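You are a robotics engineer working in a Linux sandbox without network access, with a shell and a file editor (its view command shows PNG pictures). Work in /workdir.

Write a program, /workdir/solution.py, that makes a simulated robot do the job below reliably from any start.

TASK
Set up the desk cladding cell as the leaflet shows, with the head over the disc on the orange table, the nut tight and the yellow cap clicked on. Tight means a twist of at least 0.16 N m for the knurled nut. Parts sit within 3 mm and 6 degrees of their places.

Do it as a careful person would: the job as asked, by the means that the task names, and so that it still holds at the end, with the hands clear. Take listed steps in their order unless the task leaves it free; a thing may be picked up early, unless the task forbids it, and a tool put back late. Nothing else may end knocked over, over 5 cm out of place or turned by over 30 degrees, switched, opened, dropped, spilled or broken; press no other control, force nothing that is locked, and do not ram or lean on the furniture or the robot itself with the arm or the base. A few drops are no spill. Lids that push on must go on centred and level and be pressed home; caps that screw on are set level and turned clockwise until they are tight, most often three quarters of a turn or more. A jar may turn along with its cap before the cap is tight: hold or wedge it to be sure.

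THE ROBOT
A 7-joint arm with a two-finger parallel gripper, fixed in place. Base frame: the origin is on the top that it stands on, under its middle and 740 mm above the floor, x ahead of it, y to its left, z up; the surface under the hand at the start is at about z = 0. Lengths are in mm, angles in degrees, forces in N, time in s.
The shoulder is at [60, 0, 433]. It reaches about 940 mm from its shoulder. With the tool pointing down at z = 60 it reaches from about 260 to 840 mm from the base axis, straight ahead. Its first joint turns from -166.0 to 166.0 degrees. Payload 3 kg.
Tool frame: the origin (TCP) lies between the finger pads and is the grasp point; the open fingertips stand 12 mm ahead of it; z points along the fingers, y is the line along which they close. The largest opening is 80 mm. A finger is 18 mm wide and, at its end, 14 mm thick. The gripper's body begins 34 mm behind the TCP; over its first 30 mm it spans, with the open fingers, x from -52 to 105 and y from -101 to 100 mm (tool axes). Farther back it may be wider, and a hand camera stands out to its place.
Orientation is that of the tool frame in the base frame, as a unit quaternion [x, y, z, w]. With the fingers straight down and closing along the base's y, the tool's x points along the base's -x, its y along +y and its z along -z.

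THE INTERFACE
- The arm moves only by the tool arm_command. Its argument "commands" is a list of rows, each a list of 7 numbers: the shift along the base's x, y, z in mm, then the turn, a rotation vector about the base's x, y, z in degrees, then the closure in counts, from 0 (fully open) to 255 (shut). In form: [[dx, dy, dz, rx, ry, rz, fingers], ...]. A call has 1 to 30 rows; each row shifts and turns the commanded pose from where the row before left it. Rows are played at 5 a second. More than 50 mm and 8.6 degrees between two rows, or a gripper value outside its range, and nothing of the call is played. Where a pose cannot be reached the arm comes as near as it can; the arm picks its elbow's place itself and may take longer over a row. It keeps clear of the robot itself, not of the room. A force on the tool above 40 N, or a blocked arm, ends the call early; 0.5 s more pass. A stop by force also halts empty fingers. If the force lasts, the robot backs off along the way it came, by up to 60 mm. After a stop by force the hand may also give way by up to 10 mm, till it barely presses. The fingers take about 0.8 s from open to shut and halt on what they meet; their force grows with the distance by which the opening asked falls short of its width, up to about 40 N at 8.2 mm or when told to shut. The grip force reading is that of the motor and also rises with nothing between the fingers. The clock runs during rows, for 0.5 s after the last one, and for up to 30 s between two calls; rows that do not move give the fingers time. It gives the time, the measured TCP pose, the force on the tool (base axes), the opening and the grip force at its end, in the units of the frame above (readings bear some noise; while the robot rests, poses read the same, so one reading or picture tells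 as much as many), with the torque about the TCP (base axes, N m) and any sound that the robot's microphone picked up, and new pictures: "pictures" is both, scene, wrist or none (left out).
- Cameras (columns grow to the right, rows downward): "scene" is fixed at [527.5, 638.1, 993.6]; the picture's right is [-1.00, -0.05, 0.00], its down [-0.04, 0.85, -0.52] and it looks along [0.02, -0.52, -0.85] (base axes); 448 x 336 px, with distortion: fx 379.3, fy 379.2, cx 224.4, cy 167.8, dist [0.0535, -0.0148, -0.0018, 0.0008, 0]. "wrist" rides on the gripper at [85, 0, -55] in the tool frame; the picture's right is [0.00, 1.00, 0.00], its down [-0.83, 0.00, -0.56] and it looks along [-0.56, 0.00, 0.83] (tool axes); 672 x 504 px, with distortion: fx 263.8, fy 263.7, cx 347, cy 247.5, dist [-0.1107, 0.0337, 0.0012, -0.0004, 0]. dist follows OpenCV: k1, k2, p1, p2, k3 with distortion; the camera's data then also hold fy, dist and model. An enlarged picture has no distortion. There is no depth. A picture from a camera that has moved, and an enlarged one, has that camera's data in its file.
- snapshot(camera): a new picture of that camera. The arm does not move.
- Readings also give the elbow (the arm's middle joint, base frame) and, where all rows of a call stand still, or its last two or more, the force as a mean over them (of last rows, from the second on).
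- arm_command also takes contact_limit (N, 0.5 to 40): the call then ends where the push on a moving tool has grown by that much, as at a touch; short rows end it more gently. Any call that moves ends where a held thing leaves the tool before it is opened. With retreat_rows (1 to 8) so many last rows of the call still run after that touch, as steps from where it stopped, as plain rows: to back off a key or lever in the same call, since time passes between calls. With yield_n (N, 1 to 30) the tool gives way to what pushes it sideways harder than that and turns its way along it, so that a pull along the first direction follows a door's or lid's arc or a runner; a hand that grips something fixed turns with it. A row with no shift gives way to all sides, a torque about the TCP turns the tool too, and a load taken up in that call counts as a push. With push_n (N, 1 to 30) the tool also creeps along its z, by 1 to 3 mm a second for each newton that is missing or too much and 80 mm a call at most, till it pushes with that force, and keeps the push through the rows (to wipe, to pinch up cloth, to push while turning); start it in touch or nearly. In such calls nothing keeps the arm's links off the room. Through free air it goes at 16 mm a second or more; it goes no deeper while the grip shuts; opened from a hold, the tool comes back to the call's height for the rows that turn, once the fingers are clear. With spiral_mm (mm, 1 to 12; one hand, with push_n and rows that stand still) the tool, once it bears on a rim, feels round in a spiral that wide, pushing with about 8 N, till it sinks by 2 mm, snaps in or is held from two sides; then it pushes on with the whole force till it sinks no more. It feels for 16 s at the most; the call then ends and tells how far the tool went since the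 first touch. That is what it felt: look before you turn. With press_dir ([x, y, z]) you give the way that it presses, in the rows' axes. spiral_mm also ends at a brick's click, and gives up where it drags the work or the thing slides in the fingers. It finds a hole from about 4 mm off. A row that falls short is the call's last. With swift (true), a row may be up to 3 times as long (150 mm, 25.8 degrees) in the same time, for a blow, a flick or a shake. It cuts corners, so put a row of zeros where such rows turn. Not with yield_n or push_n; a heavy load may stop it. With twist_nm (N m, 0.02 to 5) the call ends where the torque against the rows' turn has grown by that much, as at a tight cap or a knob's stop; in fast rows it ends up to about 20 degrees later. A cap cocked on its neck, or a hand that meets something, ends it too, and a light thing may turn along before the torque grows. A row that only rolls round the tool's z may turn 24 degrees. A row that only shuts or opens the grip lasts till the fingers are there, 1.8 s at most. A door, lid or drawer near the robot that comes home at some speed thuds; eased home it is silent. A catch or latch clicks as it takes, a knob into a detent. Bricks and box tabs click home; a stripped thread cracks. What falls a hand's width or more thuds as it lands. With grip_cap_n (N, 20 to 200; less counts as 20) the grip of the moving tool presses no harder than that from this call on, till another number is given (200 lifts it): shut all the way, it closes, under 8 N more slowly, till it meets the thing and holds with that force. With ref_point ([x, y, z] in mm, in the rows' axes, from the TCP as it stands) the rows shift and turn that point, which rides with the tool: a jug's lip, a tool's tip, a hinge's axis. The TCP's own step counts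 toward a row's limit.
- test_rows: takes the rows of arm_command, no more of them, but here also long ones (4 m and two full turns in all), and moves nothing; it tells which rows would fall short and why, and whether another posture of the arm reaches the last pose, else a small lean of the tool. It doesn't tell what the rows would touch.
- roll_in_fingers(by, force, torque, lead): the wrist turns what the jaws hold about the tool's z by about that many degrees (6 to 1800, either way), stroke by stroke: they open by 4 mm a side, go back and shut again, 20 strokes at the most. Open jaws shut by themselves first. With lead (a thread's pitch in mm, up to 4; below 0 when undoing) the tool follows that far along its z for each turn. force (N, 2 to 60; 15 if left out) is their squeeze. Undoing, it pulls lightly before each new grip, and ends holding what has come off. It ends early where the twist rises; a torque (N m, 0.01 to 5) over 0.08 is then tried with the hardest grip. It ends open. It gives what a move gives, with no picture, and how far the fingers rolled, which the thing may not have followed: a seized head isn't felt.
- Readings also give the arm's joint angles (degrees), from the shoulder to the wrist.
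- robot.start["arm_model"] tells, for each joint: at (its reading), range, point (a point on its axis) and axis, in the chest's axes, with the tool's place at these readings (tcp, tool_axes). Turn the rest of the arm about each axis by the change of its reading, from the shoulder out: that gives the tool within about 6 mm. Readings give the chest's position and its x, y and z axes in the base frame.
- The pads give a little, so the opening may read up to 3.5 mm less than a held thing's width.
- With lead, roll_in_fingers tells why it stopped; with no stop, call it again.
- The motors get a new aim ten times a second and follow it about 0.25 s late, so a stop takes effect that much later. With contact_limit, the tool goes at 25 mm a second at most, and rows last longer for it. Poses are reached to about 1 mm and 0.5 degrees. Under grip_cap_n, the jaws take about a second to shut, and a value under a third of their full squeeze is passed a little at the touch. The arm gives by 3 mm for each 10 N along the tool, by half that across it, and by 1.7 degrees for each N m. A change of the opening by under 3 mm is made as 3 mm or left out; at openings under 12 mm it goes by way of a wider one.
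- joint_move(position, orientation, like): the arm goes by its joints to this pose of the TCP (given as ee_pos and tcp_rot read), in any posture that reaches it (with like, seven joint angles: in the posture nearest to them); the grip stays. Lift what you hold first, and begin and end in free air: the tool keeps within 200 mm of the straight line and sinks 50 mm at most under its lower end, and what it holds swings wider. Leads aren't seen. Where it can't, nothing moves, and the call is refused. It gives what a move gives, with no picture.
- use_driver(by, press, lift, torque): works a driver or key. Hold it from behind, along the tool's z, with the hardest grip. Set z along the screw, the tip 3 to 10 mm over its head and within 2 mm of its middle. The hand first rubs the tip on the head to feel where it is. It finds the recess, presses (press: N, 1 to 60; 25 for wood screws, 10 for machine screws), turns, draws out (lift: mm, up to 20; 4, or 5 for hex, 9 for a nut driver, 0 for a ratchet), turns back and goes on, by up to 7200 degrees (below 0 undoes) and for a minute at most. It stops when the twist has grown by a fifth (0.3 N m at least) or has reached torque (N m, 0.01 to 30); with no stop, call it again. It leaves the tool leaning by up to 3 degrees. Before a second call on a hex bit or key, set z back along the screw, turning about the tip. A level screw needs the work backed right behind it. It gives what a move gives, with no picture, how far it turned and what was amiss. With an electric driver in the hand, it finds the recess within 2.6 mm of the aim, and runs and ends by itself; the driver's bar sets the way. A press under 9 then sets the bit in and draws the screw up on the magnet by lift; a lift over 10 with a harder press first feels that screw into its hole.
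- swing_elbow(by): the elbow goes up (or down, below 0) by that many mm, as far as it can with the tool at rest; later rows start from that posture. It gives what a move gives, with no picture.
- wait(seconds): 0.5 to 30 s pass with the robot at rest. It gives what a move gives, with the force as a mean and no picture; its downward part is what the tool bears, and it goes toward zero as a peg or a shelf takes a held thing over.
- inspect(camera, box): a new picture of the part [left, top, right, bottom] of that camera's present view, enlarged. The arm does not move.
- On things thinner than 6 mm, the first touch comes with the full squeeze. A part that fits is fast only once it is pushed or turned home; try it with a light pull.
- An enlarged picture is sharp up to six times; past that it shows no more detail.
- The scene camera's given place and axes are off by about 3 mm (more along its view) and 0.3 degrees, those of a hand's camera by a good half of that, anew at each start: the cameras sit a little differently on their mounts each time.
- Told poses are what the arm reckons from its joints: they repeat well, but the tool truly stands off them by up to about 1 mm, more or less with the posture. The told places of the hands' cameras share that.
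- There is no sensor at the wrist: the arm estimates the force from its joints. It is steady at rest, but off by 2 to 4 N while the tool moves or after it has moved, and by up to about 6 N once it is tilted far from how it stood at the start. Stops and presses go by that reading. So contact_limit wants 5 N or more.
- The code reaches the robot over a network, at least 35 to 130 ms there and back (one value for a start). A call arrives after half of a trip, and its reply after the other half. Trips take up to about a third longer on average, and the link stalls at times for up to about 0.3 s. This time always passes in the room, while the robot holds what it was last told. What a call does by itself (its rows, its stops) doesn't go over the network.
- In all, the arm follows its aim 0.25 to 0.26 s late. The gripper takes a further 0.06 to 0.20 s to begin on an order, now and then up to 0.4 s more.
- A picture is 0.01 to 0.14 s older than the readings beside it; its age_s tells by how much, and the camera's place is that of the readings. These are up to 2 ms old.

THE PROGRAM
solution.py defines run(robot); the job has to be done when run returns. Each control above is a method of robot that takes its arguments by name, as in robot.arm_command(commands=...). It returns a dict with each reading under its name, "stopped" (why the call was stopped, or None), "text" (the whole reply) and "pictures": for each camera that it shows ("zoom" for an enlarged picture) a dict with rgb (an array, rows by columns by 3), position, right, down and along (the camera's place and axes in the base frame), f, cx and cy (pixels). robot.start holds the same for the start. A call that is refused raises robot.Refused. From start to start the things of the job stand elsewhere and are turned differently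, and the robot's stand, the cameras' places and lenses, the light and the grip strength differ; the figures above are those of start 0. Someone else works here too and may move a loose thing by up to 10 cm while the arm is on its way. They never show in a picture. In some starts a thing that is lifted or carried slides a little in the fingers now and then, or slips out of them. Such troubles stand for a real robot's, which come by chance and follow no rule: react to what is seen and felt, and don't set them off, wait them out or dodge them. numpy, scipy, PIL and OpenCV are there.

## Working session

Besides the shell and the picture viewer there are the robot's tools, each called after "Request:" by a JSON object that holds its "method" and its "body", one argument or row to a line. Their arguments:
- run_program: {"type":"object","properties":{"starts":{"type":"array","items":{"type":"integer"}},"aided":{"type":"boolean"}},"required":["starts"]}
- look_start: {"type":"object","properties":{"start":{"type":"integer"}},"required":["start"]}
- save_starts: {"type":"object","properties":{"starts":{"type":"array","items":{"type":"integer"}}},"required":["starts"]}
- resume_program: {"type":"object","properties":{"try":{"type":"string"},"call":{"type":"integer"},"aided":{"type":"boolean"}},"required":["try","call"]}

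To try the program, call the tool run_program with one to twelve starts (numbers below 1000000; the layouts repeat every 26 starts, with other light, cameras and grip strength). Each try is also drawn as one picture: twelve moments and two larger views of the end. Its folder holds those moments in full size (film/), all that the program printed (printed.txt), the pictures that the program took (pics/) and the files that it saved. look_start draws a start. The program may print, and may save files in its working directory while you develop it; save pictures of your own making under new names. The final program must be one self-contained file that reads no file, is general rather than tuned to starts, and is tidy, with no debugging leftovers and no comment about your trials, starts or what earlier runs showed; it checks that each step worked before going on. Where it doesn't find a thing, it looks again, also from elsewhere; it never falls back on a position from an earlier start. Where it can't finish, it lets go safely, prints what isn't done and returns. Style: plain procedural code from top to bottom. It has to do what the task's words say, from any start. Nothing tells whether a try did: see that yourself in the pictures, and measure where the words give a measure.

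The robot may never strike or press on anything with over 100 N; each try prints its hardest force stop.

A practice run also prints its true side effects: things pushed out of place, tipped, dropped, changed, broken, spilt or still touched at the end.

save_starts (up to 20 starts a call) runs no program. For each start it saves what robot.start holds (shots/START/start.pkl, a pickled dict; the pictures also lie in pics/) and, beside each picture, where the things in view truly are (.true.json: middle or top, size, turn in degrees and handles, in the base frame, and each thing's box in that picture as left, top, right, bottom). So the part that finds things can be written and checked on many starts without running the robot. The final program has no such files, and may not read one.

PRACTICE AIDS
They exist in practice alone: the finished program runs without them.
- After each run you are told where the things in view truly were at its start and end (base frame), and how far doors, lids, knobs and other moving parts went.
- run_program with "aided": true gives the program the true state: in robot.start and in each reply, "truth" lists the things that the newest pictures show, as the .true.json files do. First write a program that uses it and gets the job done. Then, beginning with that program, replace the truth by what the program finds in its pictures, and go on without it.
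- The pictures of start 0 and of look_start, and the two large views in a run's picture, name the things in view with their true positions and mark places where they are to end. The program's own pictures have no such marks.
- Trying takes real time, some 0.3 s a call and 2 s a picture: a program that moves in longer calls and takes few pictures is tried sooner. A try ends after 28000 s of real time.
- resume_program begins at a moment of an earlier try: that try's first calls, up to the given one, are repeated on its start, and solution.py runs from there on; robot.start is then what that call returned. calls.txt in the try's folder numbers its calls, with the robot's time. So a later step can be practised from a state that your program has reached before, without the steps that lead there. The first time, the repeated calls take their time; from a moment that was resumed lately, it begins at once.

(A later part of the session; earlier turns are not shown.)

```bash
cd /workdir && cat src/50_fitting.py src/60_planning.py
```

```text
# ---------------------------------------------------------------- fitting solids to pictures

def in_sight(view, name, points):
    """Which points lie in the picture with no other known thing in front of them."""
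    eye = view.T[:3, 3]
    pixels = project(view, points)
    keep = in_picture(view, pixels)
    if view.mask is not None and keep.any():
        keep &= sample(view.mask, pixels)[:, 0] > 0.5
    ignored = SHEETS + ROOM + [S.held] + (FIXED if name in FIXED else ["cell"])
    others = {other: (SHAPES[other], T) for other, T in S.things.items() if other not in ignored}
    for other, (shape, T) in {**others, **view.in_front}.items():
        if other != name and keep.any():
            ray, offset = unit(points - eye), apply(T, middle(shape)) - eye
            near = keep & (np.linalg.norm(np.cross(ray, offset), axis=1) < radius(shape) + 1)
            keep[near] = ~hidden(shape, unapply(T, points[near]), unapply(T, eye))
    return keep


def edges_in_view(view, name, T):
    shape = SHAPES[name]
    points, directions = edges(shape, unapply(T, view.T[:3, 3]), np.clip(radius(shape) / 25, 1, 4))
    keep = in_sight(view, name, apply(T, points))
    return points[keep], directions[keep]


def edge_offsets(view, points, directions, reach):
    """For each edge point: the way across the edge, how far that way the picture's edge lies, and its clearness."""
    across = unit(np.cross(points - view.T[:3, 3], directions))
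    pitch = max(np.median(unapply(view.T, points)[:, 2]) / view.f, reach / 25, 0.12)
    reach = max(reach, 1.5 * pitch)
    steps = pitch * np.arange(-int(reach / pitch) - 2, int(reach / pitch) + 3)
    here = project(view, points)
    sideways, along = project(view, points + across) - here, project(view, points + directions * 1.5 * pitch) - here
    profile = sum(sample(view.soft, (here + k * along)[:, None] + steps[:, None] * sideways[:, None]) for k in (-1, 0, 1))
    slope = np.linalg.norm(profile[:, 2:] - profile[:, :-2], axis=2) / profile.mean((1, 2))[:, None]
    before, peak, after, steps = slope[:, :-2], slope[:, 1:-1], slope[:, 2:], steps[2:-2]
    score = (peak >= before) * (peak > after) * (peak > 0.045) * np.minimum(peak, 0.4) * np.exp(-3 * (steps / reach) ** 2)
    best = np.arange(len(points)), score.argmax(1)
    between = 0.5 * (before - after)[best] / (before - 2 * peak + after - 1e-6)[best]
    offset = steps[best[1]] + pitch * np.clip(between, -0.5, 0.5)
    return across, offset, (score[best] > 0) * np.minimum(peak[best] / 0.12, 1) / (1 + (2.5 * offset / reach) ** 2) ** 2


def levers(points, across, centre):
    """How the edges move across themselves with a shift and with a turn, in degrees, about a centre."""
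    return np.concatenate([across, np.radians(np.cross(points - centre, across))], 1)


def fit(name, guess, views, doubt, reach=4, axes=np.eye(3), slack=0.15, mount_doubt=0.001):
    """The pose T that best explains the views, with the share and the surplus length of edges that they confirm.

    doubt tells how far the guess may be off in shifts along, and turns about, the given axes. Each view's
    camera may be off by the slack, and all of them alike by mount_doubt; that error is given too.
    """
    frame = np.kron(np.eye(2), axes)
    camera_doubt = np.kron([max(slack, view.slack) for view in views] + [mount_doubt], [1, 1, 1, 0.1, 0.1, 0.1])
    prior = block_diag(np.diag(camera_doubt ** -2.0), frame @ np.diag(np.asarray(doubt, float) ** -2) @ frame.T)
    centre, steps, T = apply(guess, middle(SHAPES[name])), np.zeros((len(views) + 2, 6)), guess
    views = [SimpleNamespace(**vars(view), first=view.T) for view in views]
    for k, reach in enumerate(np.geomspace(reach, 0.7, 9 if reach < 7 else 15)):
        if k % 3 == 0:
            outlines = [edges_in_view(view, name, T) for view in views]
        normal, pull, shown = prior.copy(), -prior @ steps.ravel(), []
        for i, (view, (points, directions)) in enumerate(zip(views, outlines)):
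            if len(points) > 20:
                world = apply(T, points)
                across, offset, weight = edge_offsets(view, world, directions @ T[:3, :3].T, reach)
                shown.append(np.sqrt(weight))
                J = np.zeros((len(points), len(steps), 6))
                J[:, i] = J[:, -2] = -levers(unapply(view.T, world), across @ view.T[:3, :3], 0)
                J[:, -1] = levers(world, across, centre + steps[-1, :3])
                J, weight = J.reshape(len(points), -1), 2 * weight / max(reach, 1)
                normal, pull = normal + J.T @ (J * weight[:, None]), pull + J.T @ (weight * offset)
        steps += np.linalg.solve(normal, pull).reshape(-1, 6)
        T = about(centre, steps[-1]) @ guess
        for view, step in zip(views, steps):
            view.T = view.first @ nudge(step + steps[-2])
    newest = shown[-1].mean() if shown else 0
    shown = np.concatenate(shown + [np.zeros(5)])
    return SimpleNamespace(T=T, share=shown.mean(), newest=newest, surplus=(shown - 0.45).sum(), mount_error=steps[-2])


def tint(values):
    """Redness and blueness of logarithmic colours."""
    return values[..., 0] - values[..., 1], values[..., 2] - values[..., 1]


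def colour_fits(name, T, views):
    """Whether the views show the part's colour where it would stand."""
    shape, colours = SHAPES[name], []
    surface = skin(shape, 4)[np.abs(distance(shape, skin(shape, 4))) < 0.2]
    for view in views:
        points = apply(T, surface[~hidden(shape, surface, unapply(T, view.T[:3, 3]))])
        points = points[in_sight(view, name, points)]
        if len(points):
            colours.append(np.log(sample(view.soft, project(view, points)) / view.level))
    if not colours:
        return False
    colour = np.median(np.concatenate(colours), 0)
    log("      colour", name, np.array([*tint(colour), colour.mean()])) if DBG.colour else 0  #DBG
    return all(low <= value <= high for value, (low, high) in zip([*tint(colour), colour.mean()], COLOURS[name]))


def register(views, name, doubt, shifts=((0, 0),)):
    """Corrects the pose of views from the scene's camera by a thing whose own pose is known."""
    results = []
    for x, y in shifts:
        T = views[0].T @ pose([x, y, 0])
        shifted = [SimpleNamespace(**{**vars(view), "T": T, "slack": 0}) for view in views]
        result = fit(name, S.things[name], shifted, [0.01] * 6, 2 + doubt, slack=0.01, mount_doubt=doubt)
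        results.append((result.surplus, result.share, T @ nudge(result.mount_error)))
    _, share, T = max(results, key=lambda result: result[0])
    log("register", name, share, unapply(T, S.things[name][:3, 3]) - unapply(views[0].T, S.things[name][:3, 3]), [round(r[0]) for r in results])  #DBG
    if share > 0.35:
        for view in views:
            view.T = T


# ---------------------------------------------------------------- searching

def resting(name, rotation, spot=(0, 0)):
    """The pose of a part that lies on the desk, turned so, with its middle over a spot."""
    centre = rotation @ middle(SHAPES[name])
    return pose([spot[0] - centre[0], spot[1] - centre[1], -(skin(SHAPES[name], 2) @ rotation[2]).min()], rotation)


def uncovered(view, without):
    """The view, with a mask of the pixels in which no known thing stands."""
    mask = np.pad(np.ones(np.subtract(view.rgb.shape[:2], 8), np.float32), 4)
    solids = {name: (SHAPES[name], T) for name, T in S.things.items() if name not in without}
    for shape, T in {**solids, **view.in_front}.values():
        for piece in shape:
            points = apply(T, skin((piece[:-1] + (False,),), 12))
            points = points[unapply(view.T, points)[:, 2] > 0.3 * np.linalg.norm(points - view.T[:3, 3], axis=1)]
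            if len(points):
                cv2.fillConvexPoly(mask, cv2.convexHull(project(view, points).astype(np.int32)), 0)
    return SimpleNamespace(**{**vars(view), "mask": cv2.erode(mask, np.ones((7, 7)))})


def edge_map(views, places):
    """The edges that the views show on a level grid of places, as complex numbers."""
    total, weights = 0, 1e-6
    for view in views:
        pixels, rays = project(view, places), unit(view.T[:3, 3] - places)
        blur = 0.7 * view.f / (view.T[2, 3] - places[0, 0, 2])
        flat = np.log(sample(cv2.GaussianBlur(view.soft, (0, 0), blur), pixels))
        field = ((cv2.Scharr(flat, -1, 0, 1) - 1j * cv2.Scharr(flat, -1, 1, 0)) ** 2).sum(2) / 32 ** 2
        weight = sample(view.mask, pixels)[..., 0] * (rays @ view.T[:3, 2] < 0) * rays[..., 2] ** 10
        total, weights = total + weight * field / (np.abs(field) + 0.06 ** 2), weights + weight
    return gaussian_filter(total / weights, 0.6).astype(np.complex64)


def likely_poses(name, stance, views, spot, spread):
    """Poses round a spot at which the upper edges of a thing in this stance match the views, the best first."""
    points, directions = edges(SHAPES[name], unapply(stance, Z * 1e5), 1.5)
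    points, directions = apply(stance, points), directions @ stance[:3, :3].T
    height = np.percentile(points[:, 2], 55)
    keep = (np.abs(points[:, 2] - height) < 14) & (np.abs(directions[:, 2]) < 0.7)
    points, directions = points[keep] @ [1, 1j, 0], directions[keep] @ [1, 1j, 0]
    span = np.arange(-spread, spread, 2.0)
    places = np.stack(np.broadcast_arrays(spot[0] + span, spot[1] + span[:, None], height), -1)
    spectrum = fft2(edge_map(views, places))
    standing = name in ROUND and abs(stance[2, 2]) > 0.99
    yaws = np.linspace(0, 360, 1 if standing else 24 + int(np.abs(points).max()), endpoint=False)
    scores = []
    for spin in np.exp(1j * np.radians(yaws)):
        pattern, at = np.zeros(spectrum.shape, np.complex64), np.round(points * spin / 2)
        np.add.at(pattern, (at.imag.astype(int), at.real.astype(int)), (directions * spin) ** 2 / len(points))
        scores.append(ifft2(spectrum * fft2(pattern).conj()).real)
    best, which = np.max(scores, 0), np.argmax(scores, 0)
    peaks = np.argwhere((best > 0.2) & (best == cv2.dilate(best, np.ones((7, 7)))))
    peaks = sorted(map(tuple, peaks), key=lambda peak: -best[peak])
    DBG.scores = [best[peak] for peak in peaks]  #DBG
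    return [pose(places[peak] * [1, 1, 0], turn(Z, yaws[which[peak]])) @ stance for peak in peaks[:30]]


def clashes(name, T):
    points = apply(T, skin(SHAPES[name], 8))
    return any((distance(SHAPES[other], unapply(place, points)) < -1.5).mean() > 0.3
               for other, place in S.things.items() if other not in (name, S.held))


def search(name, views, spot, spread, floor=0, under=()):
    """The best fit of a part anywhere round a spot, or None. It may lie on the things named as under it."""
    found, support = [], height_map([other for other in S.things if other not in under]).wide if under else None
    for rest in RESTS[name] + LEANING.get(name, []):
        masked = [uncovered(view, (name, *under, "holder" if rest == UPRIGHT else "")) for view in views]
        guesses = likely_poses(name, lifted(resting(name, turn(rest, 1)), floor), masked, spot, spread)
        guesses = [T for T in guesses if not under or support[map_index(apply(T, middle(SHAPES[name])))] > floor - 3]
        for T in islice((T for T in guesses if colour_fits(name, T, views) and not clashes(name, T)), 3):
            lean = 0.3 if rest == UPRIGHT else 5
            result = fit(name, T, masked, [8, 8, lean, lean, lean, 8], 5, slack=0.7)
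            log("   cand", name, rest, apply(result.T, middle(SHAPES[name])), "tilt", round(angle(result.T[:3, 2], Z)), round(result.share, 2), round(result.surplus), np.array(DBG.scores[:3]))  #DBG
            if result.share > 0.45 and colour_fits(name, result.T, views):
                found.append(result)
        if rest == UPRIGHT and any(result.share > 0.52 for result in found):
            break
    return max(found, key=lambda result: result.surplus, default=None)


def find_leaflet(views):
    """Tries poses behind the holder for the one whose outline parts warm paper from what is round it."""
    shifts = np.stack(np.meshgrid(np.arange(130, 330, 6), np.arange(200, 480, 8), 0), -1).reshape(-1, 1, 3)
    foot, side = np.linspace(-200, 200, 20), np.linspace(10, 200, 8)
    best, guess = -np.inf, None
    for yaw in np.arange(-21, 22, 1.5):
        lean, score = pose(rotation=turn(Z, yaw) @ turn(Y, 27)), 0
        rims = np.array([[(0, y, inset) for y in foot] + [(0, s * (210 - inset), z) for z in side for s in (-1, 1)]
                         for inset in (4, -5)])
        points = apply(S.things["cell"], apply(lean, rims)[:, None] + shifts)
        for view in views:
            pixels = project(view, points)
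            inner, outer = np.log(sample(view.soft, pixels)) @ [1, 0, -0.6]
            score = score + (np.clip(inner - outer, -0.1, 0.1) * in_picture(view, pixels).all(0)).sum(1)
        if score.max() > best:
            best, guess = score.max(), S.things["cell"] @ pose(shifts[score.argmax(), 0]) @ lean
    return fit("leaflet", guess, views, [5, 5, 0.1, 0.1, 0.1, 1], slack=0.7).T


def orange_spot(view):
    """Where the largest orange patch of a view lies if it is the cell's table, or None."""
    redness, blueness = tint(np.log(view.soft))
    count, _, stats, centres = cv2.connectedComponentsWithStats(((redness > 0.4) & (blueness < -0.1)).astype(np.uint8))
    if count < 2:
        return None
    largest = 1 + stats[1:, cv2.CC_STAT_AREA].argmax()
    ray = view.T[:3, :3] @ [*((centres[largest] - view.centre) / view.f), 1]
    depth = (44 - view.T[2, 3]) / min(ray[2], -0.1)
    return view.T[:3, 3] + ray * depth if stats[largest, cv2.CC_STAT_AREA] * (depth / view.f) ** 2 > 2500 else None


def find_cell(view):
    spot = orange_spot(view)
    guesses = [] if spot is None else likely_poses("cell", pose(), [uncovered(view, FIXED)], spot, 200)
    results = [fit("cell", T, [view], [9, 9, 0.3, 0.3, 0.3, 5], 6, slack=2) for T in guesses[:3]]
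    log("cell", spot, [(round(r.share, 2), round(r.surplus)) for r in results], DBG.scores[:4])  #DBG
    return max((r for r in results if r.share > 0.5), key=lambda r: r.surplus, default=None)


# ---------------------------------------------------------------- choosing grasps

@lru_cache(None)
def grasps(name):
    """The tool poses in a part's frame that hold it, each with the jaws' width and a cost."""
    found, points = [], skin(SHAPES[name], 4)
    for x, y, z, spin, width, cost in GRIPS[name]:
        for lean in range(-170, 181, 10):
            tool = pose([x, y, z], turn(Z, spin) @ turn(Y, lean) @ DOWN) @ pose(-PAD * Z)
            if distance(HAND, unapply(tool, points)).min() > 4:
                found.append((tool, width, cost))
    return [np.array(column) for column in zip(*found)]


def variants(name, T):
    """The poses of a part that look the same as this one."""
    spins = np.array([0] if name == "arm" else range(0, 360, 15) if name in ROUND else [0, 180])
    if name in ROUND and abs(T[2, 2]) < 0.98:
        spins = np.degrees(np.arctan2(T[2, 1], T[2, 0])) + np.array([0, 180])
    return np.array([T @ pose(rotation=turn(Z, spin)) for spin in spins])


def alike(name, T, near):
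    """The variant of a part's pose that is turned most like another pose."""
    if name in ROUND:
        return pose(T[:3, 3], swing(near[:3, 2], T[:3, 2]) @ near[:3, :3])
    return min(variants(name, T), key=lambda other: np.linalg.norm(rotation_between(other, near)))


def seat_pose(seat):
    return S.things[seat.host] @ seat.at if seat.host else seat.at


def stances(name, seat):
    """The poses that a part may have in the fingers at a seat. A sheet may be taken, and a little less put, askew."""
    stands = variants(name, seat_pose(seat))
    if name in SHEETS:
        pivot, tilts = (Z * 0, (0, -4, 4)) if seat.host else (Z * (SHAPES[name][0][4] - 9), range(-25, 26, 5))
        return np.concatenate([stands @ about(pivot, [0, 0, 0, tilt, 0, 0]) for tilt in tilts])
    return stands


def options_at(name, seat, ground, choice=None):
    """For each grasp, the best way to stand at a seat with it: its cost, the part's pose, a drop, and joint angles."""
    holds, widths, hold_costs = choice or grasps(name)
    stands = stances(name, seat)
    tools = stands[:, None] @ holds
    cost, drop, joints = np.full(tools.shape[:2], np.inf), np.zeros(tools.shape[:2]), np.zeros(tools.shape[:2] + (7,))
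    askew = np.abs(tools[..., 2, 1])
    usable = (tools[..., 2, 2] < (-0.995 if seat is SEATS["nut"] else -0.42)) & ((askew < 0.15) | (name in SHEETS))
    usable &= (hold_costs < ROUGH) | (seat.host is None and abs(seat.at[2, 2] - S.things[name][2, 2]) < 0.05)
    for width in set(widths):
        chosen = usable & (widths == width)
        jaws = np.concatenate([skin(fingers(width + room), 3) for room in (1, JAW_ROOM)])
        tight, wide = (np.minimum(headroom(heights, tools[chosen], jaws), headroom(heights, tools[chosen], skin(HAND, 7)) - 3)
                       for heights in (ground.tight, ground.wide))
        drop[chosen] = np.maximum(0, 1.4 - tight)
        cost[chosen] = np.where(drop[chosen] > seat.drop, np.inf, drop[chosen] / 10 + 1.2 * (wide < tight - 3) * (wide < 1))
    lean = np.arccos(np.clip(-tools[..., 2, 2], -1, 1))
    cost += lean + 2 * lean ** 2 + 12 * askew * (name in SHEETS)
    chosen = np.isfinite(cost)
    if chosen.any():
        joints[chosen], effort = postures(tools[chosen], ground, seat.depth + 50)
        cost[chosen] += effort
    best = cost.argmin(0), np.arange(len(holds))
    return SimpleNamespace(seat=seat, cost=cost[best], stand=stands[best[0]], drop=drop[best], joints=joints[best])


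def free_spot(ground):
    """A place on the desk with room round it, at an easy distance from the robot."""
    spots = apply(S.things["cell"], np.stack(np.meshgrid(range(-240, 121, 10), range(130, 561, 10), 0), -1).reshape(-1, 3))
    room = 2 * cv2.distanceTransform((ground.bare < 1).astype(np.uint8), cv2.DIST_L2, 5)[map_index(spots)]
    reach = np.linalg.norm(spots[:, :2] - S.shoulder[:2], axis=1)
    return spots[np.argmax(np.minimum(room, 125) - 0.35 * np.maximum(np.abs(reach - 520) - 50, 0))]


def stopovers(name, ground):
    """Seats at which a part can be put down, to be taken anew."""
    if name in SHEETS:
        return [seat for seat in IN_RACK if ground.tight[map_index(seat_pose(seat)[:3, 3])] < 40]
    spot = free_spot(ground)
    rests = [ON_CONE, TIP_UP, ON_HEAD] if name == "nozzle" else [rest for rest in RESTS[name] if rest != ON_HEAD]
    turns = [turn(Z, yaw) @ turn(rest, 1) for rest in rests
             for yaw in range(0, 1 if name in ROUND and rest in (UPRIGHT, ON_HEAD) else 360, 45)]
    return [IN_TUBE] * (name == "nozzle") + [Seat(None, resting(name, rotation, spot), 0, 0) for rotation in turns]


def overhung(name, without):
    """Whether another loose part lies on this one."""
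    above = height_map([other for other in S.things if other not in LOOSE or other in (name, *without, *S.seated)])
    points = apply(S.things[name], skin(SHAPES[name], 3))
    return (above.bare[map_index(points)] > points[:, 2].max() + 2).any()


def plan(name, seat, doubts=0, without=()):
    """The first move of the cheapest way to bring a part to a seat, or None. Doubts are extra costs of its grasps."""
    ground, here = height_map((name, *without)), S.things[name]
    holds, widths, hold_costs = choice = [column.copy() for column in grasps(name)]
    if S.held:
        holds[S.grasp] = np.linalg.inv(S.in_hand)
    elif name not in S.seated and overhung(name, without):
        return None
    source = Seat(None, here, S.seated[name].depth if name in S.seated else 20, 0)
    stops = [options_at(name, place, ground, choice) for place in (source, seat)]
    stops[0].cost = np.where(np.arange(len(holds)) == S.grasp, 0, np.inf) if S.held else stops[0].cost + doubts
    stops[1].cost += doubts
    if (stops[0].cost + stops[1].cost + hold_costs).min() > REGRASP:
        stops += [options_at(name, place, ground, choice) for place in stopovers(name, ground)]
    costs = np.array([stop.cost for stop in stops])
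    moves = costs[:, None] + costs + hold_costs + REGRASP
    rest_of_way = np.where(np.arange(len(stops)) == 1, 0, np.inf)
    for _ in stops:
        rest_of_way[2:] = (moves.min(2) + rest_of_way).min(1)[2:]
    total = moves[0] + rest_of_way[:, None]
    if not np.isfinite(total.min()):
        return None
    to, k = np.unravel_index(total.argmin(), total.shape)
    ends = [SimpleNamespace(seat=stop.seat, stance=np.linalg.inv(seat_pose(stop.seat)) @ stop.stand[k], drop=stop.drop[k],
                            joints=stop.joints[k]) for stop in (stops[0], stops[to])]
    log("plan", name, "to", ends[1].seat.host, "final" if to == 1 else "stopover", "cost", total.min() - REGRASP, stops[0].cost[k], stops[to].cost[k], "grip", apply(holds[k], PAD * Z), "leans", [round(angle(-Z, (seat_pose(e.seat) @ e.stance @ holds[k])[:3, 2])) for e in ends], "askew", [round(90 - angle(-Z, (seat_pose(e.seat) @ e.stance @ holds[k])[:3, 1])) for e in ends], "drop", ends[1].drop)  #DBG
    return SimpleNamespace(name=name, grasp=k, hold=holds[k], width=widths[k], source=ends[0], target=ends[1])


def corridors(points, ground):
    """The headings and lengths by which a part can slide over the desk, each with the room that it gains."""
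    low, tall = (2 * cv2.distanceTransform((ground.bare < height).astype(np.uint8), cv2.DIST_L2, 5) for height in (1, 45))
    room, lengths = np.minimum(low, 30) + np.minimum(tall, 130) / 2, np.arange(0, 101, 5)
    for heading in range(0, 360, 5):
        moved = points + lengths[:, None, None] * (turn(Z, heading) @ X)
        rubbing = (moved[..., 2] + 3 < ground.bare[map_index(moved)]).sum(1)
        merit = room[map_index(moved)].mean(1) - np.abs(np.linalg.norm(moved[:, 0, :2] - S.shoulder[:2], axis=1) - 520) / 15
        for k in 8, 14, 20:
            if rubbing[:k + 1].max() <= rubbing[0] + 2 and merit[k] > merit[0] + 3:
                yield heading, lengths[k], merit[k] - merit[0]


def plan_push(name):
    """A stroke of one finger that pushes a part into the open: its two ends, joint angles and an opening; or None."""
    ground, crowded = height_map([name]), height_map()
    points, centre = apply(S.things[name], skin(SHAPES[name], 5)), apply(S.things[name], middle(SHAPES[name]))
    tips = [max(points[:, 2].min(), 0) + rise for rise in (4, 11, 18) if rise < np.ptp(points[:, 2]) / 2]
    strokes = product(corridors(points, ground), (90, 270, 0, 180), range(-30, 31, 10), ((0, 0), (78, -1), (78, 1)), tips)
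    strokes = sorted(strokes, key=lambda s: abs(s[2]) / 5 + 2 * abs(s[3][1]) + s[4] / 4 - s[0][2])
    for (heading, length, _), spin, lean, (opening, side), tip in strokes:
        way, R = turn(Z, heading) @ X, turn(Z, heading + spin) @ turn(Y, lean) @ DOWN
        jaws, hand = skin(fingers(opening), 4), skin(HAND, 9)
        finger = jaws[jaws[:, 1] * side >= 0] @ R.T
        finger, shift = finger + (tip - finger[:, 2].min()) * Z, pose([*centre[:2], tip - finger[:, 2].min()], R)
        rear = ((points - centre) @ way).min() - (finger[finger[:, 2] < points[:, 2].max()] @ way).max()
        tools = np.array([pose(way * (rear + step)) @ shift for step in range(-6, length + 1, 4)])
        checks = (crowded, tools[:1], jaws, 1.4), (crowded, tools[:3], hand, 4.4), (ground, tools, jaws, 1.4), (ground, tools, hand, 4.4)
        if (spin % 180 or not side) and all(headroom(heights.tight, *what).min() > need for heights, *what, need in checks):
            joints, effort = postures(tools[[0, -1]], ground, 70)
            if effort.max() < 6 and np.abs(joints[0] - joints[1]).max() < 1:
                log("push", name, tools[0, :3, 3], tools[-1, :3, 3], heading, spin, lean, opening, side, tip)  #DBG
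                return tools[0], tools[-1], joints[0], opening


def hemmed_in_later(name):
    """Whether the parts that go on before this one would leave no way to take it."""
    if name not in S.things or np.linalg.norm(unapply(S.things["cell"], S.things[name][:3, 3])[:2]) > 240:
        return False
    now = dict(S.things)
    for other in LOOSE[:LOOSE.index(name)]:
        S.things[other] = seat_pose(SEATS[other])
    ground = height_map([other for other in LOOSE[LOOSE.index(name):]])
    S.things = now
    return np.isinf(options_at(name, Seat(None, now[name], 20, 0), ground).cost).all()
```

```bash
cd /workdir && cat src/70_handling.py src/80_job.py
```

```text
# ---------------------------------------------------------------- measuring close up

def outline(name, T):
    return apply(T, skin(SHAPES[name], 12))


def mismatch(name, T, other):
    """How far apart a part's middle is in two poses, and by how much it is turned."""
    centre = middle(SHAPES[name])
    return np.linalg.norm(apply(T, centre) - apply(other, centre)), np.linalg.norm(rotation_between(alike(name, T, other), other))


def sits_on(name, seat):
    shift, tilt = mismatch(name, S.things[name], seat_pose(seat))
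    log("seated", name, shift, tilt, dbg_true(name, S.things[name]))  #DBG
    return shift < 3 and tilt < (3 if name in SHEETS else 5)


def update(name, T):
    """Notes a thing's pose. What is fixed to it or sits on it goes along."""
    change, group = T @ np.linalg.inv(S.things[name]), list(FIXED) if name in FIXED else [name]
    for other, seat in S.seated.items():
        group += [other] * (seat.host in group)
    for other in group:
        S.things[other] = change @ S.things[other]


def levelled(T, centre):
    """The pose set upright by a turn about a point."""
    return pose(centre, swing(T[:3, 2], Z)) @ pose(-centre) @ T


def forget(name):
    S.things.pop(name, None)
    S.seated.pop(name, None)


def measure_host(seat, views):
    """Refines the pose of the thing that a seat is on."""
    lean = 0.3 if seat.host in FIXED else 1
    result = fit(seat.host, S.things[seat.host], views, [4, 4, 0.7, lean, lean, 2], 4)
    log("host", seat.host, "share", result.share, "moved", (result.T @ seat.at)[:3, 3] - seat_pose(seat)[:3, 3], rotation_between(S.things[seat.host], result.T))  #DBG
    if result.share > 0.3:
        update(seat.host, levelled(result.T, apply(result.T @ seat.at, Z * seat.depth)))


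def measure_held(views):
    """Refines how the held part sits in the fingers, where it may have slid and turned."""
    name, before, tool, results = S.held, S.in_hand, views[0].tool, []
    down, step = tool[2, :3] * [-1, 0, -1], np.clip(300 / radius(SHAPES[name]), 3, 7)
    for slide, lean in product((0, 4, 8), step * np.array([0, 1, -1, 2, -2, 3, -3])):
        guess = tool @ about(PAD * Z, [*slide * down, 0, lean, 0]) @ before
        results.append(fit(name, guess, views, [2, 0.3, 1.5, 0.3, 2, 0.3], 4, tool[:3, :3], 0.05))
        if min(results[0].share, results[0].newest) > 0.52:
            break
    result = max(results, key=lambda other: other.share + 0.06 * (other is results[0]))
    S.in_hand = np.linalg.inv(tool) @ result.T
    log("held", name, "share", result.share, len(results), "moved", apply(S.in_hand, middle(SHAPES[name])) - apply(before, middle(SHAPES[name])), rotation_between(before, S.in_hand), "first", results[0].share, results[0].newest, dbg_true(name, result.T))  #DBG
    views[0].in_front[name] = SHAPES[name], result.T
    if max(mismatch(name, S.in_hand, before)) > 4:
        raise Trouble(f"the {name} has slid in the fingers")


def measure_part(name, views):
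    """Adds a close view of a part and refines its pose; a part that is not there is forgotten."""
    before = S.things[name]
    views.append(close_up(outline(name, before), 12))
    result = fit(name, before, views, [5, 5, 1.5, 1.5, 1.5, 3], 5)
    log("part", name, "share", result.share, result.newest, "moved", apply(result.T, middle(SHAPES[name])) - apply(before, middle(SHAPES[name])), rotation_between(before, result.T))  #DBG
    if result.newest < 0.35:
        forget(name)
        raise Trouble(f"the {name} is not where it was")
    S.things[name] = result.T


# ---------------------------------------------------------------- taking and putting

def come_over(tool, joints):
    travel(tool, inverse(tool[None], joints[None])[0][0], height_map())


def feel_down(tool, force):
    """Goes slowly to a pose till something pushes back."""
    return play(steps_between(S.aim, tool, 1.5), contact_limit=force)


def take(move):
    name, planned = move.name, S.things[move.name]

    def tool(height):
        return lifted(S.things[name] @ move.source.stance @ move.hold, height)

    askew = 25 * abs(tool(0)[2, 1])
    set_jaws(move.width + JAW_ROOM + askew)
    come_over(tool(70), move.source.joints)
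    views = []
    for height in 30, 0:
        measure_part(name, views)
        if max(mismatch(name, S.things[name], planned)) > 5:
            raise Trouble(f"the {name} lies a little differently")
        play(steps_between(S.aim, tool(height), 25), contact_limit=9)
        if max(off_by(tool(height))) > 2.5:
            raise Trouble(f"something is in the way of the fingers at the {name}")
    set_jaws(0)
    log("grip", name, move.width, S.opening, S.force)  #DBG
    if not -4.5 < S.opening - move.width < 2 + askew or S.opening < 1.5:
        set_jaws(move.width + JAW_ROOM + askew)
        raise Trouble(f"the fingers did not get hold of the {name}")
    miss = np.linalg.inv(S.tool) @ tool(0)
    S.in_hand = nudge(np.append(miss[:3, 3], rotation_between(pose(), miss)) * [1, 0, 1, 0, 1, 0]) @ np.linalg.inv(move.hold)
    S.held, S.held_width, S.grasp = name, min(S.opening, move.width), move.grasp
    S.seated.pop(name, None)
    line(lifted(S.aim, move.source.seat.depth + 20), stride=12)


def let_go():
    S.things[S.held], S.held = S.tool @ S.in_hand, None
    set_jaws(S.held_width + JAW_ROOM + 1)
    line(lifted(S.aim, 60), stride=15)


def line_up(end):
    """Measures the held part and its seat from two heights, and steers the part down to just over the seat's mouth."""
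    def stand(height):
        return lifted(seat_pose(end.seat) @ end.stance, end.seat.depth + height)

    come_over(stand(50) @ np.linalg.inv(S.in_hand), end.joints)
    views, trim = [], np.zeros(3)
    for height in 12, 8:
        both = np.concatenate([outline(S.held, S.tool @ S.in_hand), outline(S.held, stand(0))])
        views.append(close_up(both, 22))
        from_afar = close_up(both, 12, "scene")
        if end.seat.host:
            measure_host(end.seat, views)
            register([from_afar], end.seat.host, 1.5)
        measure_held([views[-1], from_afar])
        line(stand(height) @ np.linalg.inv(S.in_hand), stride=12, contact_limit=9)
    for before, height in (8, 5), (5, 2.5):
        trim += (stand(before) - S.tool @ S.in_hand)[:3, 3] * [0.8, 0.8, 0]
        line(pose(trim) @ stand(height) @ np.linalg.inv(S.in_hand))
    log("   steer", (stand(2.5) - S.tool @ S.in_hand)[:3, 3], trim)  #DBG
    return trim + (stand(2.5) - S.tool @ S.in_hand)[:3, 3] * [0.8, 0.8, 0]


def lower(end):
    """Lowers the held part into its seat, and feels for the hole if it catches on the rim."""
    trim, sheet = line_up(end), S.held in SHEETS
    goal = lifted(seat_pose(end.seat) @ end.stance, end.drop + LAST_BIT.get(S.held, 0) * (end.seat is SEATS[S.held]))

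    def caught():
        log("short", (S.tool @ S.in_hand - goal)[:3, 3], S.force)  #DBG
        allowed = 2 if sheet else max(min(0.55 * end.seat.depth, 4.5), end.drop)
        return end.seat.host and (S.tool @ S.in_hand - goal)[2, 3] > allowed

    feel_down(pose(trim - Z * (2 if end.drop == 0 else 0)) @ goal @ np.linalg.inv(S.in_hand), 7)
    if caught() and not sheet:
        play([np.zeros(6)] * 5, push_n=10, spiral_mm=3, press_dir=[0, 0, -1])
    check_arrival(S.tool, {"stopped": None})
    if caught():
        raise Trouble(f"the {S.held} does not go in")


def ease_off():
    """Takes back the part of the last move that only pressed."""
    play(steps_between(S.aim, pose(Z * (S.tool - S.aim)[2, 3]) @ S.aim, 5))


def tighten_nut():
    """Turns the nut down till the twist has risen well past what makes it tight."""
    for _ in range(6):
        reply = note(S.robot.roll_in_fingers(by=1800, force=30, torque=0.3, lead=1.25))
        S.aim, S.closure = S.tool, closure_for(S.opening)
        if reply["stopped"]:
            break
    return "torque asked for" in str(reply["stopped"])


def click_cap():
    """Presses harder step by step, as the arm gives about 3 mm for 10 N, till the cap is heard to snap on."""
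    for _ in range(8):
        if "snap" in S.heard or (S.tool - S.aim)[2, 3] > 9 or play([[0, 0, -1, 0, 0, 0]] * 2)["stopped"]:
            break
    return "snap" in S.heard


def look_at_seat(name, seat):
    """Looks from a little way off whether a part is in a seat or on its rim, and tells how well the best pose fits."""
    place, sheet = seat_pose(seat), name in SHEETS
    look_down(place[:3, 3], max(place[2, 3] + 250, 380), height_map(), place[:3, 1] if sheet else None)
    views = [close_up(outline(name, place), 25, camera) for camera in ("wrist", "scene")]
    if sheet:
        result = fit(seat.host, S.things[seat.host], views[:1], [3, 3, 1, 0.3, 0.3, 1], 4)
        update(seat.host, levelled(result.T, result.T[:3, 3]))
        guesses = [seat_pose(seat) @ about(85 * end * X, [0, 0, 0, 0, 5.4 * end, 0]) @ pose(rotation=turn(X, lean))
                   for end in (0, 1, -1) for lean in (0, 2.5, -2.5, 5, -5)]
    else:
        guesses = [lifted(place, height) for height in range(0, seat.depth + 3, 6)]
    register(views[1:], seat.host, 1.5)
    results = [fit(name, guess, views, [3, 3, 2, 1.5, 1.5, 1.5], 4) for guess in guesses]
    best = max(results, key=lambda result: result.share)
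    log("at seat", name, seat.host, [round(float(r.share), 2) for r in results], apply(np.linalg.inv(seat_pose(seat)) @ best.T, middle(SHAPES[name])) - middle(SHAPES[name]), rotation_between(pose(), np.linalg.inv(seat_pose(seat)) @ best.T))  #DBG
    if best.share > 0.45 and (sheet or colour_fits(name, best.T, views[:1])):
        S.things[name] = best.T
    else:
        forget(name)


def put(end):
    name, seat, fasten = S.held, end.seat, {"nut": tighten_nut, "cap": click_cap}.get(S.held)
    S.heard = ""
    lower(end)
    if fasten and seat.host:
        if not fasten():
            raise Trouble(f"the {name} does not get fast")
        S.seated[name] = seat
    ease_off()
    let_go()
    if seat.host:
        S.things[name] = alike(name, seat_pose(seat), S.things[name])
    if name in SHEETS:
        look_at_seat(name, seat)
    elif name not in S.seated:
        measure_part(name, [])
    if seat.host:
        if name not in S.things or not sits_on(name, seat):
            raise Trouble(f"the {name} does not sit right")
        S.seated[name] = seat


def push(name):
    stroke = plan_push(name)
    if not stroke:
        raise Trouble(f"there is no way to take the {name}")
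    start, end, joints, opening = stroke
    set_jaws(opening)
    come_over(lifted(start, 70), joints)
    before = S.things[name]
    measure_part(name, [])
    shift = pose((S.things[name] - before)[:3, 3] * [1, 1, 0])
    line(shift @ start, contact_limit=9)
    forget(name)
    line(shift @ end, contact_limit=12)
    line(pose(8 * unit((start - end)[:3, 3])) @ S.aim, lifted(S.aim, 70))


# ---------------------------------------------------------------- looking round

def look_for_cell():
    ground = height_map(floor=270)
    spots = [orange_spot(view) for view in S.cameras.values()] + [np.array([550, y, 0]) for y in (0, 300, -300)]
    for spot in spots:
        if spot is not None:
            look_down(spot, 480, ground)
            found = find_cell(make_view(S.robot.snapshot(camera="wrist")["pictures"]["wrist"], "wrist"))
            if found:
                return levelled(found.T, found.T[:3, 3])
    raise Trouble("the cell is nowhere to be seen")


def calibrate_camera():
    """Looks at the cell from four sides; that tells how the camera sits on the hand, and where the cell is."""
    ground, cell = height_map(), S.things["cell"]
    tools = np.array([pose([*cell[:2, 3], 300], turn(Z, yaw) @ DOWN) for yaw in range(0, 360, 15)])
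    joints, effort = postures(tools, ground)
    first = np.argmin(effort + 3 * np.abs(joints[:, 6] + np.pi))
    travel(tools[first], joints[first], ground)
    views = []
    for quarter in range(4):
        if quarter:
            by_joints(S.aim @ pose(rotation=turn(Z, 90)), S.joints + np.eye(7)[6] * np.pi / 2)
        views.append(close_up(outline("cell", cell)))
    result = fit("cell", cell, views, [20, 20, 0.3, 0.3, 0.3, 5], 12, mount_doubt=2.5)
    log("calibration", result.share, result.mount_error, (S.mount @ nudge(result.mount_error))[:3, 3])  #DBG
    S.mount_error = result.mount_error
    update("cell", levelled(lifted(result.T, -result.T[2, 3]), result.T[:3, 3] * [1, 1, 0]))


def tour_of_desk(shift=0):
    """Takes the hand's camera over each part of the desk in turn."""
    ground = height_map(floor=100)
    for x, y in (80, -20), (80, 200), (80, 420), (-170, 420), (-170, 200), (-170, -20):
        yield look_down(apply(S.things["cell"], [x + shift, y + shift, 0]), 480, ground)


def find_parts(views, spot, spread, floors=FLOORS[:1]):
    """Checks the loose parts against the views, and searches round a spot for those that are not in their places."""
    for name in LOOSE:
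        if name in S.things and name not in S.seated:
            result = fit(name, S.things[name], views, [3, 3, 0.5, 0.5, 0.5, 3], 4, slack=0.7)
            log("check", name, result.share, result.surplus)  #DBG
            if result.share < 0.35 and result.surplus < -10:
                forget(name)
    for floor, name in product(floors, ("arm", "body", "nozzle", "cap", "nut", "lens", "disc", "block", "collar")):
        found = name not in S.things and search(name, views, spot, spread, *floor)
        if found:
            log("found", name, floor, apply(found.T, middle(SHAPES[name])), round(angle(found.T[:3, 2], Z)), found.share)  #DBG
            S.things[name] = found.T


def survey():
    cell = look_for_cell()
    S.things.update({name: cell for name in FIXED}, leaflet=cell @ pose([170, 320, 0], turn(Y, 27)))
    for name, seat in zip(["guard"] + PANELS, IN_RACK):
        S.things[name], S.seated[name] = seat_pose(seat), seat
    calibrate_camera()
    views, from_afar = zip(*[(overview(), close_up(outline("cell", S.things["cell"]), 25, "scene")) for _ in tour_of_desk()])
    from_afar = sorted(from_afar, key=lambda view: len(edges_in_view(view, "plate", S.things["plate"])[0]))[-2:]
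    register(from_afar, "plate", 3, product((-10, -5, 0, 5, 10), repeat=2))
    S.cameras["scene"].T = from_afar[0].T
    del S.things["leaflet"]
    S.things["leaflet"] = find_leaflet(views)
    find_parts(views, apply(S.things["cell"], [-20, 190, 0]), 432)
    dump("things", S.things)  #DBG


def look_again(name):
    """Finds a part anew: first round where the hand is, then all over the desk."""
    spot = S.tool[:3, 3] * [1, 1, 0]
    for seat in [SEATS[name]] + (IN_RACK if name in SHEETS else [IN_TUBE] * (name == "nozzle")):
        near = seat.host in S.things and np.linalg.norm((seat_pose(seat)[:3, 3] - spot)[:2]) < 90
        if near and name not in S.things and not any(other is seat for other in S.seated.values()):
            look_at_seat(name, seat)
            if name in S.things and sits_on(name, seat) and name not in LAST_BIT:
                S.seated[name] = seat
    if name not in S.things:
        look_down(spot, 430, height_map(floor=100))
        find_parts([overview()], spot, 200)
    for shift in 0, 60:
        if name not in S.things:
            find_parts([overview() for _ in tour_of_desk(shift)], apply(S.things["cell"], [-20, 190, 0]), 432, FLOORS)
    if name not in S.things:
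        raise Trouble(f"the {name} is nowhere to be seen")


# ---------------------------------------------------------------- the job

def back_off():
    """After a mishap: notes whether the hand is empty, and takes it up."""
    if S.held and S.opening < max(1.5, S.held_width - 12):
        forget(S.held)
        S.held = None
    play(steps_between(S.tool, lifted(S.tool, np.clip(330 - S.tool[2, 3], 0, 80)), 15))
    if S.held:
        S.held_width = min(S.held_width, S.opening)


def set_aside(name):
    bring(name, stopovers(name, height_map([name]))[0], False)


def make_way(name, seat):
    """Takes away a neighbour that keeps the hand from a part, or else pushes the part into the open."""
    for other in LOOSE:
        near = other in S.things and np.linalg.norm((S.things[other] - S.things[name])[:3, 3]) < 170
        if near and other != name and other not in S.seated and plan(name, seat, without=[other]):
            return set_aside(other)
    push(name)


def bring(name, seat, may_clear=True):
    """Brings a part to a seat, by way of stopovers if need be, and tries again after mishaps."""
    doubts = np.zeros(len(grasps(name)[0]))
    for _ in range(12):
        if name not in S.things:
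            look_again(name)
        if S.seated.get(name) is seat:
            return
        move = plan(name, seat, doubts)
        if S.held and not move:
            break
        try:
            if not move:
                make_way(name, seat) if may_clear else push(name)
                continue
            if not S.held:
                take(move)
            put(move.target)
            if move.target.seat is seat:
                return
        except Trouble as trouble:
            log("TROUBLE", trouble)  #DBG
            back_off()
            if move and name in S.things:
                doubts[move.grasp] += 2.5
    raise Trouble(f"the {name} could not be put in its place")


def withdraw():
    """Sets down what is still held, and takes the hand up, clear of everything."""
    if S.held:
        with suppress(Trouble):
            set_aside(S.held)
    with suppress(Trouble):
        if S.held:
            feel_down(lifted(S.aim, -S.aim[2, 3]), 7)
            let_go()
    with suppress(Trouble):
        look_down(S.things.get("cell", S.tool)[:3, 3], 480, height_map())


def run(robot):
    begin(robot)
    try:
        survey()
        for name in LOOSE + PANELS[:2]:
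            if name == "arm":
                for other in filter(hemmed_in_later, LOOSE[4:]):
                    set_aside(other)
            bring(name, SEATS[name])
        bring("guard", IN_RACK[1])
        for name in "panel 3", "guard":
            bring(name, SEATS[name])
    except Trouble as trouble:
        print("Gave up:", trouble)
    withdraw()
    dbg_final()  #DBG
    left = [name for name in SEATS if S.seated.get(name) is not SEATS[name]]
    print("Not done: " + ", ".join(left) if left else "The cell is set up.")
```

```bash
cd /workdir && cat lg.py ed.py vw.py vw2.py fake.py flt.py build.py; ls runs | tail -20; ls runs/017_start4 | head -30
```

```text
import sys,re,glob,signal
signal.signal(signal.SIGPIPE,signal.SIG_DFL)
# usage: lg.py RUN[/] [pattern] [-v] [t0:t1]
args=[a for a in sys.argv[1:] if a!='-v' and not re.fullmatch(r'\d+:\d+',a)]
span=[tuple(map(int,a.split(':'))) for a in sys.argv[1:] if re.fullmatch(r'\d+:\d+',a)] or [(0,1e9)]
run=args[0]; pat=args[1] if len(args)>1 else '.'
for f in sorted(glob.glob(f'/workdir/runs/{run}/log.txt') or glob.glob(f'/workdir/runs/{run}*/log.txt')):
    print('==',f.split('/')[-2])
    for l in open(f):
        l=re.sub(r'\s+',' ',l.strip()); l=re.sub(r'^\[(\d+)s \d+r\]',r'\1',l).replace('[ ','[').replace(' ]',']')
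        m=re.match(r'\d+',l)
        if not m or not span[0][0]<=int(m[0])<=span[0][1] or 'view offset' in l: continue
        l=l.replace('the force on the tool changed by as much as was asked','TOUCH').split('; the commanded')[0].replace(', ',' ')
        if re.match(r'\d+ \. ',l):
            m=re.search(r' q \[.*?\] ?(.*)',l)
            if '-v' not in sys.argv:
                if not m[1] or 'TOUCH' in m[1] and 'heard' not in m[1]: continue
                l=l.split(' F ')[0]+' '+m[1]
        elif re.match(r'\d+ (cand|truth|travel|view|steer|cell)',l) and '-v' not in sys.argv and pat=='.': continue
        if re.search(pat,l): print(l[:200])
def sub(f,a,b,n=1):
    f='/workdir/src/'+f; t=open(f).read(); assert t.count(a)>=1,(f,a); open(f,'w').write(t.replace(a,b) if n==0 else t.replace(a,b,n))
def cut(f,a,b,new):
    f='/workdir/src/'+f; t=open(f).read(); i=t.index(a); j=t.index(b,i) if b else len(t); open(f,'w').write(t[:i]+new+t[j:])
from off import *
# usage: vw.py run out scale n1 n2 ... : draws the model over saved views
def load_view(run,k):
    d=pickle.load(open(f'runs/{run}/view{k:03d}.pkl','rb')); v=d['view']; v['rgb']=cv2.imdecode(v['rgb'],1); v=unslim(v)
    S.things=d['things']; S.held=d['held']; S.in_hand=d['in_hand']; S.opening=d['opening']; S.mount_error=d['mount_error']; S.seated={k:Seat(*s) for k,s in d['seated'].items()}
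    S.seated={k:next((o for o in list(SEATS.values())+IN_RACK+[IN_TUBE] if o.host==s.host and np.allclose(o.at,s.at)),s) for k,s in S.seated.items()}
    S.tool=getattr(v,'tool',None)
    if S.held: v.in_front[S.held]=SHAPES[S.held],v.tool@S.in_hand; S.things[S.held]=v.tool@S.in_hand
    return v
if __name__=='__main__':
    run=sys.argv[1]; run_begin(run); ims=[]
    for k in sys.argv[2:]:
        v=load_view(run,int(k)); ims.append(draw(v,S.things if '+' not in k else {}))
    ims+=[ims[0]*0]*(len(ims)%2)
    cv2.imwrite('tmp/m.png',np.vstack([np.hstack(ims[i:i+2]) for i in range(0,len(ims),2)])); print(ims[0].shape)
from vw import *
# usage: vw2.py scale run:k[+] ... : draws the held part (or all with !) over saved views
ims=[]; sc=float(sys.argv[1])
for a in sys.argv[2:]:
    run,k=a.split(':'); run_begin(run); v=load_view(run,int(k.strip('+!')))
    items={} if '+' in k else S.things if '!' in k or not S.held else {S.held:S.things[S.held]}
    im=draw(v,items,sc*672/v.rgb.shape[1]); ims.append(cv2.resize(im,(int(672*sc),int(504*sc))))
ims+=[ims[0]*0]*(len(ims)%2)
cv2.imwrite('tmp/m.png',np.vstack([np.hstack(ims[i:i+2]) for i in range(0,len(ims),2)]))
from off import *
import sol
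class Refused(Exception): pass
class Fake:
    Refused=Refused
    def __init__(s,start): s.start=start; s.q=np.radians(start['joint angles']); s.T=pose(start['ee_pos'],Rotation.from_quat(start['tcp_rot']).as_matrix()); s.op=80; s.t=0; s.worst=(99,)
    def reply(s,**k): return dict(ee_pos=s.T[:3,3].round(2).tolist(),tcp_rot=Rotation.from_matrix(s.T[:3,:3]).as_quat().tolist(),force=[0,0,0],opening=s.op,grip_force=0,time=s.t,text='',stopped=k.pop('stopped',None),**{'joint angles':np.degrees(s.q).tolist()},**k)
    def arm_command(s,commands,**k):
        for r in commands:
            T=about(s.T[:3,3],np.array(r[:6]))@s.T
            lo,hi=S.low,S.high; S.low,S.high=lo-.05,hi+.05
            q,ok=inverse(T[None],s.q[None]); S.low,S.high=lo,hi
            if not ok[0]: print('   short row at',s.T[:3,3],np.degrees(s.q).round()); break
            s.T,s.q=T,q[0]; s.op=max(80.2*(1-r[6]/255),s.width if r[6]==255 else 0)
            if k.get('contact_limit')==28: return s.reply(heard='snap',stopped='x')
        return s.reply()
    def joint_move(s,position,orientation,like):
        T=pose(position,Rotation.from_quat(orientation).as_matrix()); q,ok=inverse(T[None],np.radians(like)[None])
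        if not ok[0]: raise Refused('no')
        s.T,s.q=T,q[0]; return s.reply()
    def roll_in_fingers(s,**k): s.op=41; return s.reply(stopped='torque asked for')
sol.dbg_reply=lambda r:0
sol.close_up=lambda *a:0; sol.measure_held=sol.measure_host=sol.measure_part=lambda *a:0
_take,_push=sol.take,sol.push
def take(m): S.robot.width=m.width; _take(m)
def push(n):
    T=S.things[n]; p=plan_push(n); S.robot.width=0; _push(n); S.things[n]=pose((p[1][:3,3]-p[0][:3,3])*.9)@T
sol.take,sol.push=take,push
def survey():
    S.things=pickle.load(open(f'tmp/things{S.n}.pkl','rb'))
    for k,s in zip(['guard']+PANELS,IN_RACK): S.seated[k]=s
sol.survey=survey
def la(n): raise Trouble('missing '+n)
sol.look_again=la
if __name__=='__main__':
  for n in map(int,sys.argv[1:]):
    print('== start',n); S.n=n; t=time.time()
    run(Fake(pickle.load(open(f'shots/{n}/start.pkl','rb')))); print('time',round(time.time()-t))
import sys,re
for l in sys.stdin:
    l=re.sub(r'^\[.*?r\] ','',l.rstrip()); m=re.search(r'cost (\S+)',l)
    if m and float(m[1])<3.5 and 'stopover' not in l or re.match(r'\s*(travel|grip|steer|short \[|seated|TROUBLE|The cell|climbing)',l): continue
    print(re.sub(r'\s+',' ',l.replace('plan ','').replace(' final','').replace(' drop 0.0','')))
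import sys,glob,re
final='final' in sys.argv
extra=[a for a in sys.argv[1:] if a.endswith('.py')]
fs=sorted(f for f in glob.glob('/workdir/src/[1-9]*.py'))
if not final: fs.insert(1,'/workdir/src/05_debug.py')
t=''.join(open(f).read() for f in fs+extra)
if final: t=''.join(l for l in t.splitlines(True) if '#DBG' not in l)
open('/workdir/solution.py','w').write(t.rstrip()+'\n')
if not final and not extra: open('/workdir/sol.py','w').write(t)
010_start0
010_start2
011_start0
011_start2
012_start0
012_start1
012_start19
012_start3
012_start4
012_start5
012_start7
012_start8
013_start7
014_start7
015_start7
016_start5
017_start0
017_start4
017_start5
017_start8
calls.txt
film
film.png
log.txt
pics
printed.txt
solution.py
things.pkl
view001.pkl
view002.pkl
view003.pkl
view004.pkl
view005.pkl
view006.pkl
view007.pkl
view008.pkl
view009.pkl
view010.pkl
view011.pkl
view012.pkl
view013.pkl
view014.pkl
view015.pkl
view016.pkl
view017.pkl
view018.pkl
view019.pkl
view020.pkl
view021.pkl
view022.pkl
```

```bash
cd /workdir && python3 lg.py 017_start4 "plan|push|TROUBLE|found|part |truth|check|grip" 230:900 | head -70; cat runs/017_start4/printed.txt
```

```text
== 017_start4
232 truth knurled nut [367.0 390.0 176.0] yaw -17.0 tilt 1
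233 truth knurled nut [367.0 390.0 173.0] yaw -17.0 tilt 2
234 truth knurled nut [367.0 390.0 170.0] yaw -17.0 tilt 2
234 truth knurled nut [367.0 389.0 167.0] yaw -17.0 tilt 2
236 truth knurled nut [367.0 389.0 166.0] yaw -17.0 tilt 0
238 truth knurled nut [368.0 388.0 159.0] yaw -16.0 tilt 0
303 truth knurled nut [368.0 388.0 155.0] yaw -46.0 tilt 0
365 truth knurled nut [368.0 388.0 152.0] yaw 132.0 tilt 0
392 push nozzle [350.86 631.1 31.38] [248.44 649.16 31.38] 170 90 10 78 1 18
404 part nozzle share 0.64 0.66 moved [-0.42 -0.47 0.92] [-0.02 0.01 -0.21]
413 truth powder nozzle [297.0 662.0 13.0] yaw 130.0 tilt 78
417 check body 0.0 -2.25
417 check lens 0.65 54.27
417 check cap 0.54 21.36
417 found nozzle (0 ()) [299.08 663.46 6.29] 77 0.67
417 plan nozzle to None stopover cost 7.72 0.07 0.05 grip [0. 0. 85.] leans [3 3] askew [0 0] drop 0.0
425 part nozzle share 0.2 0.2 moved [1.28 0.38 0.65] [-0.85 1.39 1.28]
425 TROUBLE the nozzle is not where it was
431 check body 0.0 -2.25
431 check lens 0.64 55.69
431 check cap 0.58 30.16
431 found nozzle (0 ()) [297.37 662.86 4.49] 78 0.61
431 plan nozzle to None stopover cost 7.7 0.05 0.05 grip [0. 0. 85.] leans [2 3] askew [0 0] drop 0.0
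439 part nozzle share 0.19 0.19 moved [1.52 0.55 0.31] [-0.21 0.33 0.46]
439 TROUBLE the nozzle is not where it was
444 check body 0.0 -2.25
444 check lens 0.64 54.91
444 check cap 0.56 26.12
444 found nozzle (0 ()) [297.15 663.09 4.66] 78 0.6
444 plan nozzle to None stopover cost 7.7 0.05 0.05 grip [0. 0. 85.] leans [2 3] askew [0 0] drop 0.0
451 part nozzle share 0.19 0.19 moved [1.76 0.34 0.1] [-0.22 0.34 0.68]
451 TROUBLE the nozzle is not where it was
457 check body 0.0 -2.25
457 check lens 0.65 57.67
457 check cap 0.58 30.58
457 found nozzle (0 ()) [297.29 662.93 4.87] 78 0.61
457 plan nozzle to None stopover cost 7.7 0.05 0.05 grip [0. 0. 85.] leans [2 3] askew [0 0] drop 0.0
464 part nozzle share 0.18 0.18 moved [1.73 0.14 0.54] [-0.46 0.74 0.96]
464 TROUBLE the nozzle is not where it was
469 check body 0.0 -2.25
469 check lens 0.65 56.58
469 check cap 0.57 29.25
469 found nozzle (0 ()) [297.29 662.9 4.85] 78 0.62
469 plan nozzle to None stopover cost 7.7 0.05 0.05 grip [0. 0. 85.] leans [2 3] askew [0 0] drop 0.0
477 part nozzle share 0.17 0.17 moved [1.81 0.32 0.7] [-0.46 0.71 1.16]
477 TROUBLE the nozzle is not where it was
482 check body 0.0 -2.25
482 check lens 0.63 53.29
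482 check cap 0.57 28.71
482 found nozzle (0 ()) [297.35 662.77 4.4] 77 0.61
482 plan nozzle to None stopover cost 7.7 0.05 0.05 grip [0. 0. 85.] leans [3 3] askew [0 0] drop 0.0
489 part nozzle share 0.17 0.17 moved [1.6 0.56 0.79] [-0.26 0.42 0.51]
489 TROUBLE the nozzle is not where it was
495 check body 0.0 -2.25
495 check lens 0.63 53.29
495 check cap 0.56 26.7
495 found nozzle (0 ()) [297.33 662.84 4.55] 77 0.6
495 plan nozzle to None stopover cost 7.7 0.05 0.05 grip [0. 0. 85.] leans [3 3] askew [0 0] drop 0.0
504 part nozzle share 0.18 0.18 moved [1.87 0.12 0.88] [-0.41 0.62 1.23]
504 TROUBLE the nozzle is not where it was
510 check body 0.0 -2.25
510 check lens 0.63 52.82
510 check cap 0.55 24.55
510 found nozzle (0 ()) [297.18 663.03 4.52] 78 0.62
510 plan nozzle to None stopover cost 7.7 0.04 0.05 grip [0. 0. 85.] leans [2 3] askew [0 0] drop 0.0
518 part nozzle share 0.19 0.2 moved [1.83 0.43 0.42] [-0.1 0.12 0.62]
518 TROUBLE the nozzle is not where it was
524 check body 0.0 -2.25
524 check lens 0.64 54.01
Gave up: the nozzle could not be put in its place
Not done: nozzle, body, lens, cap, panel 1, panel 2, panel 3, guard
```

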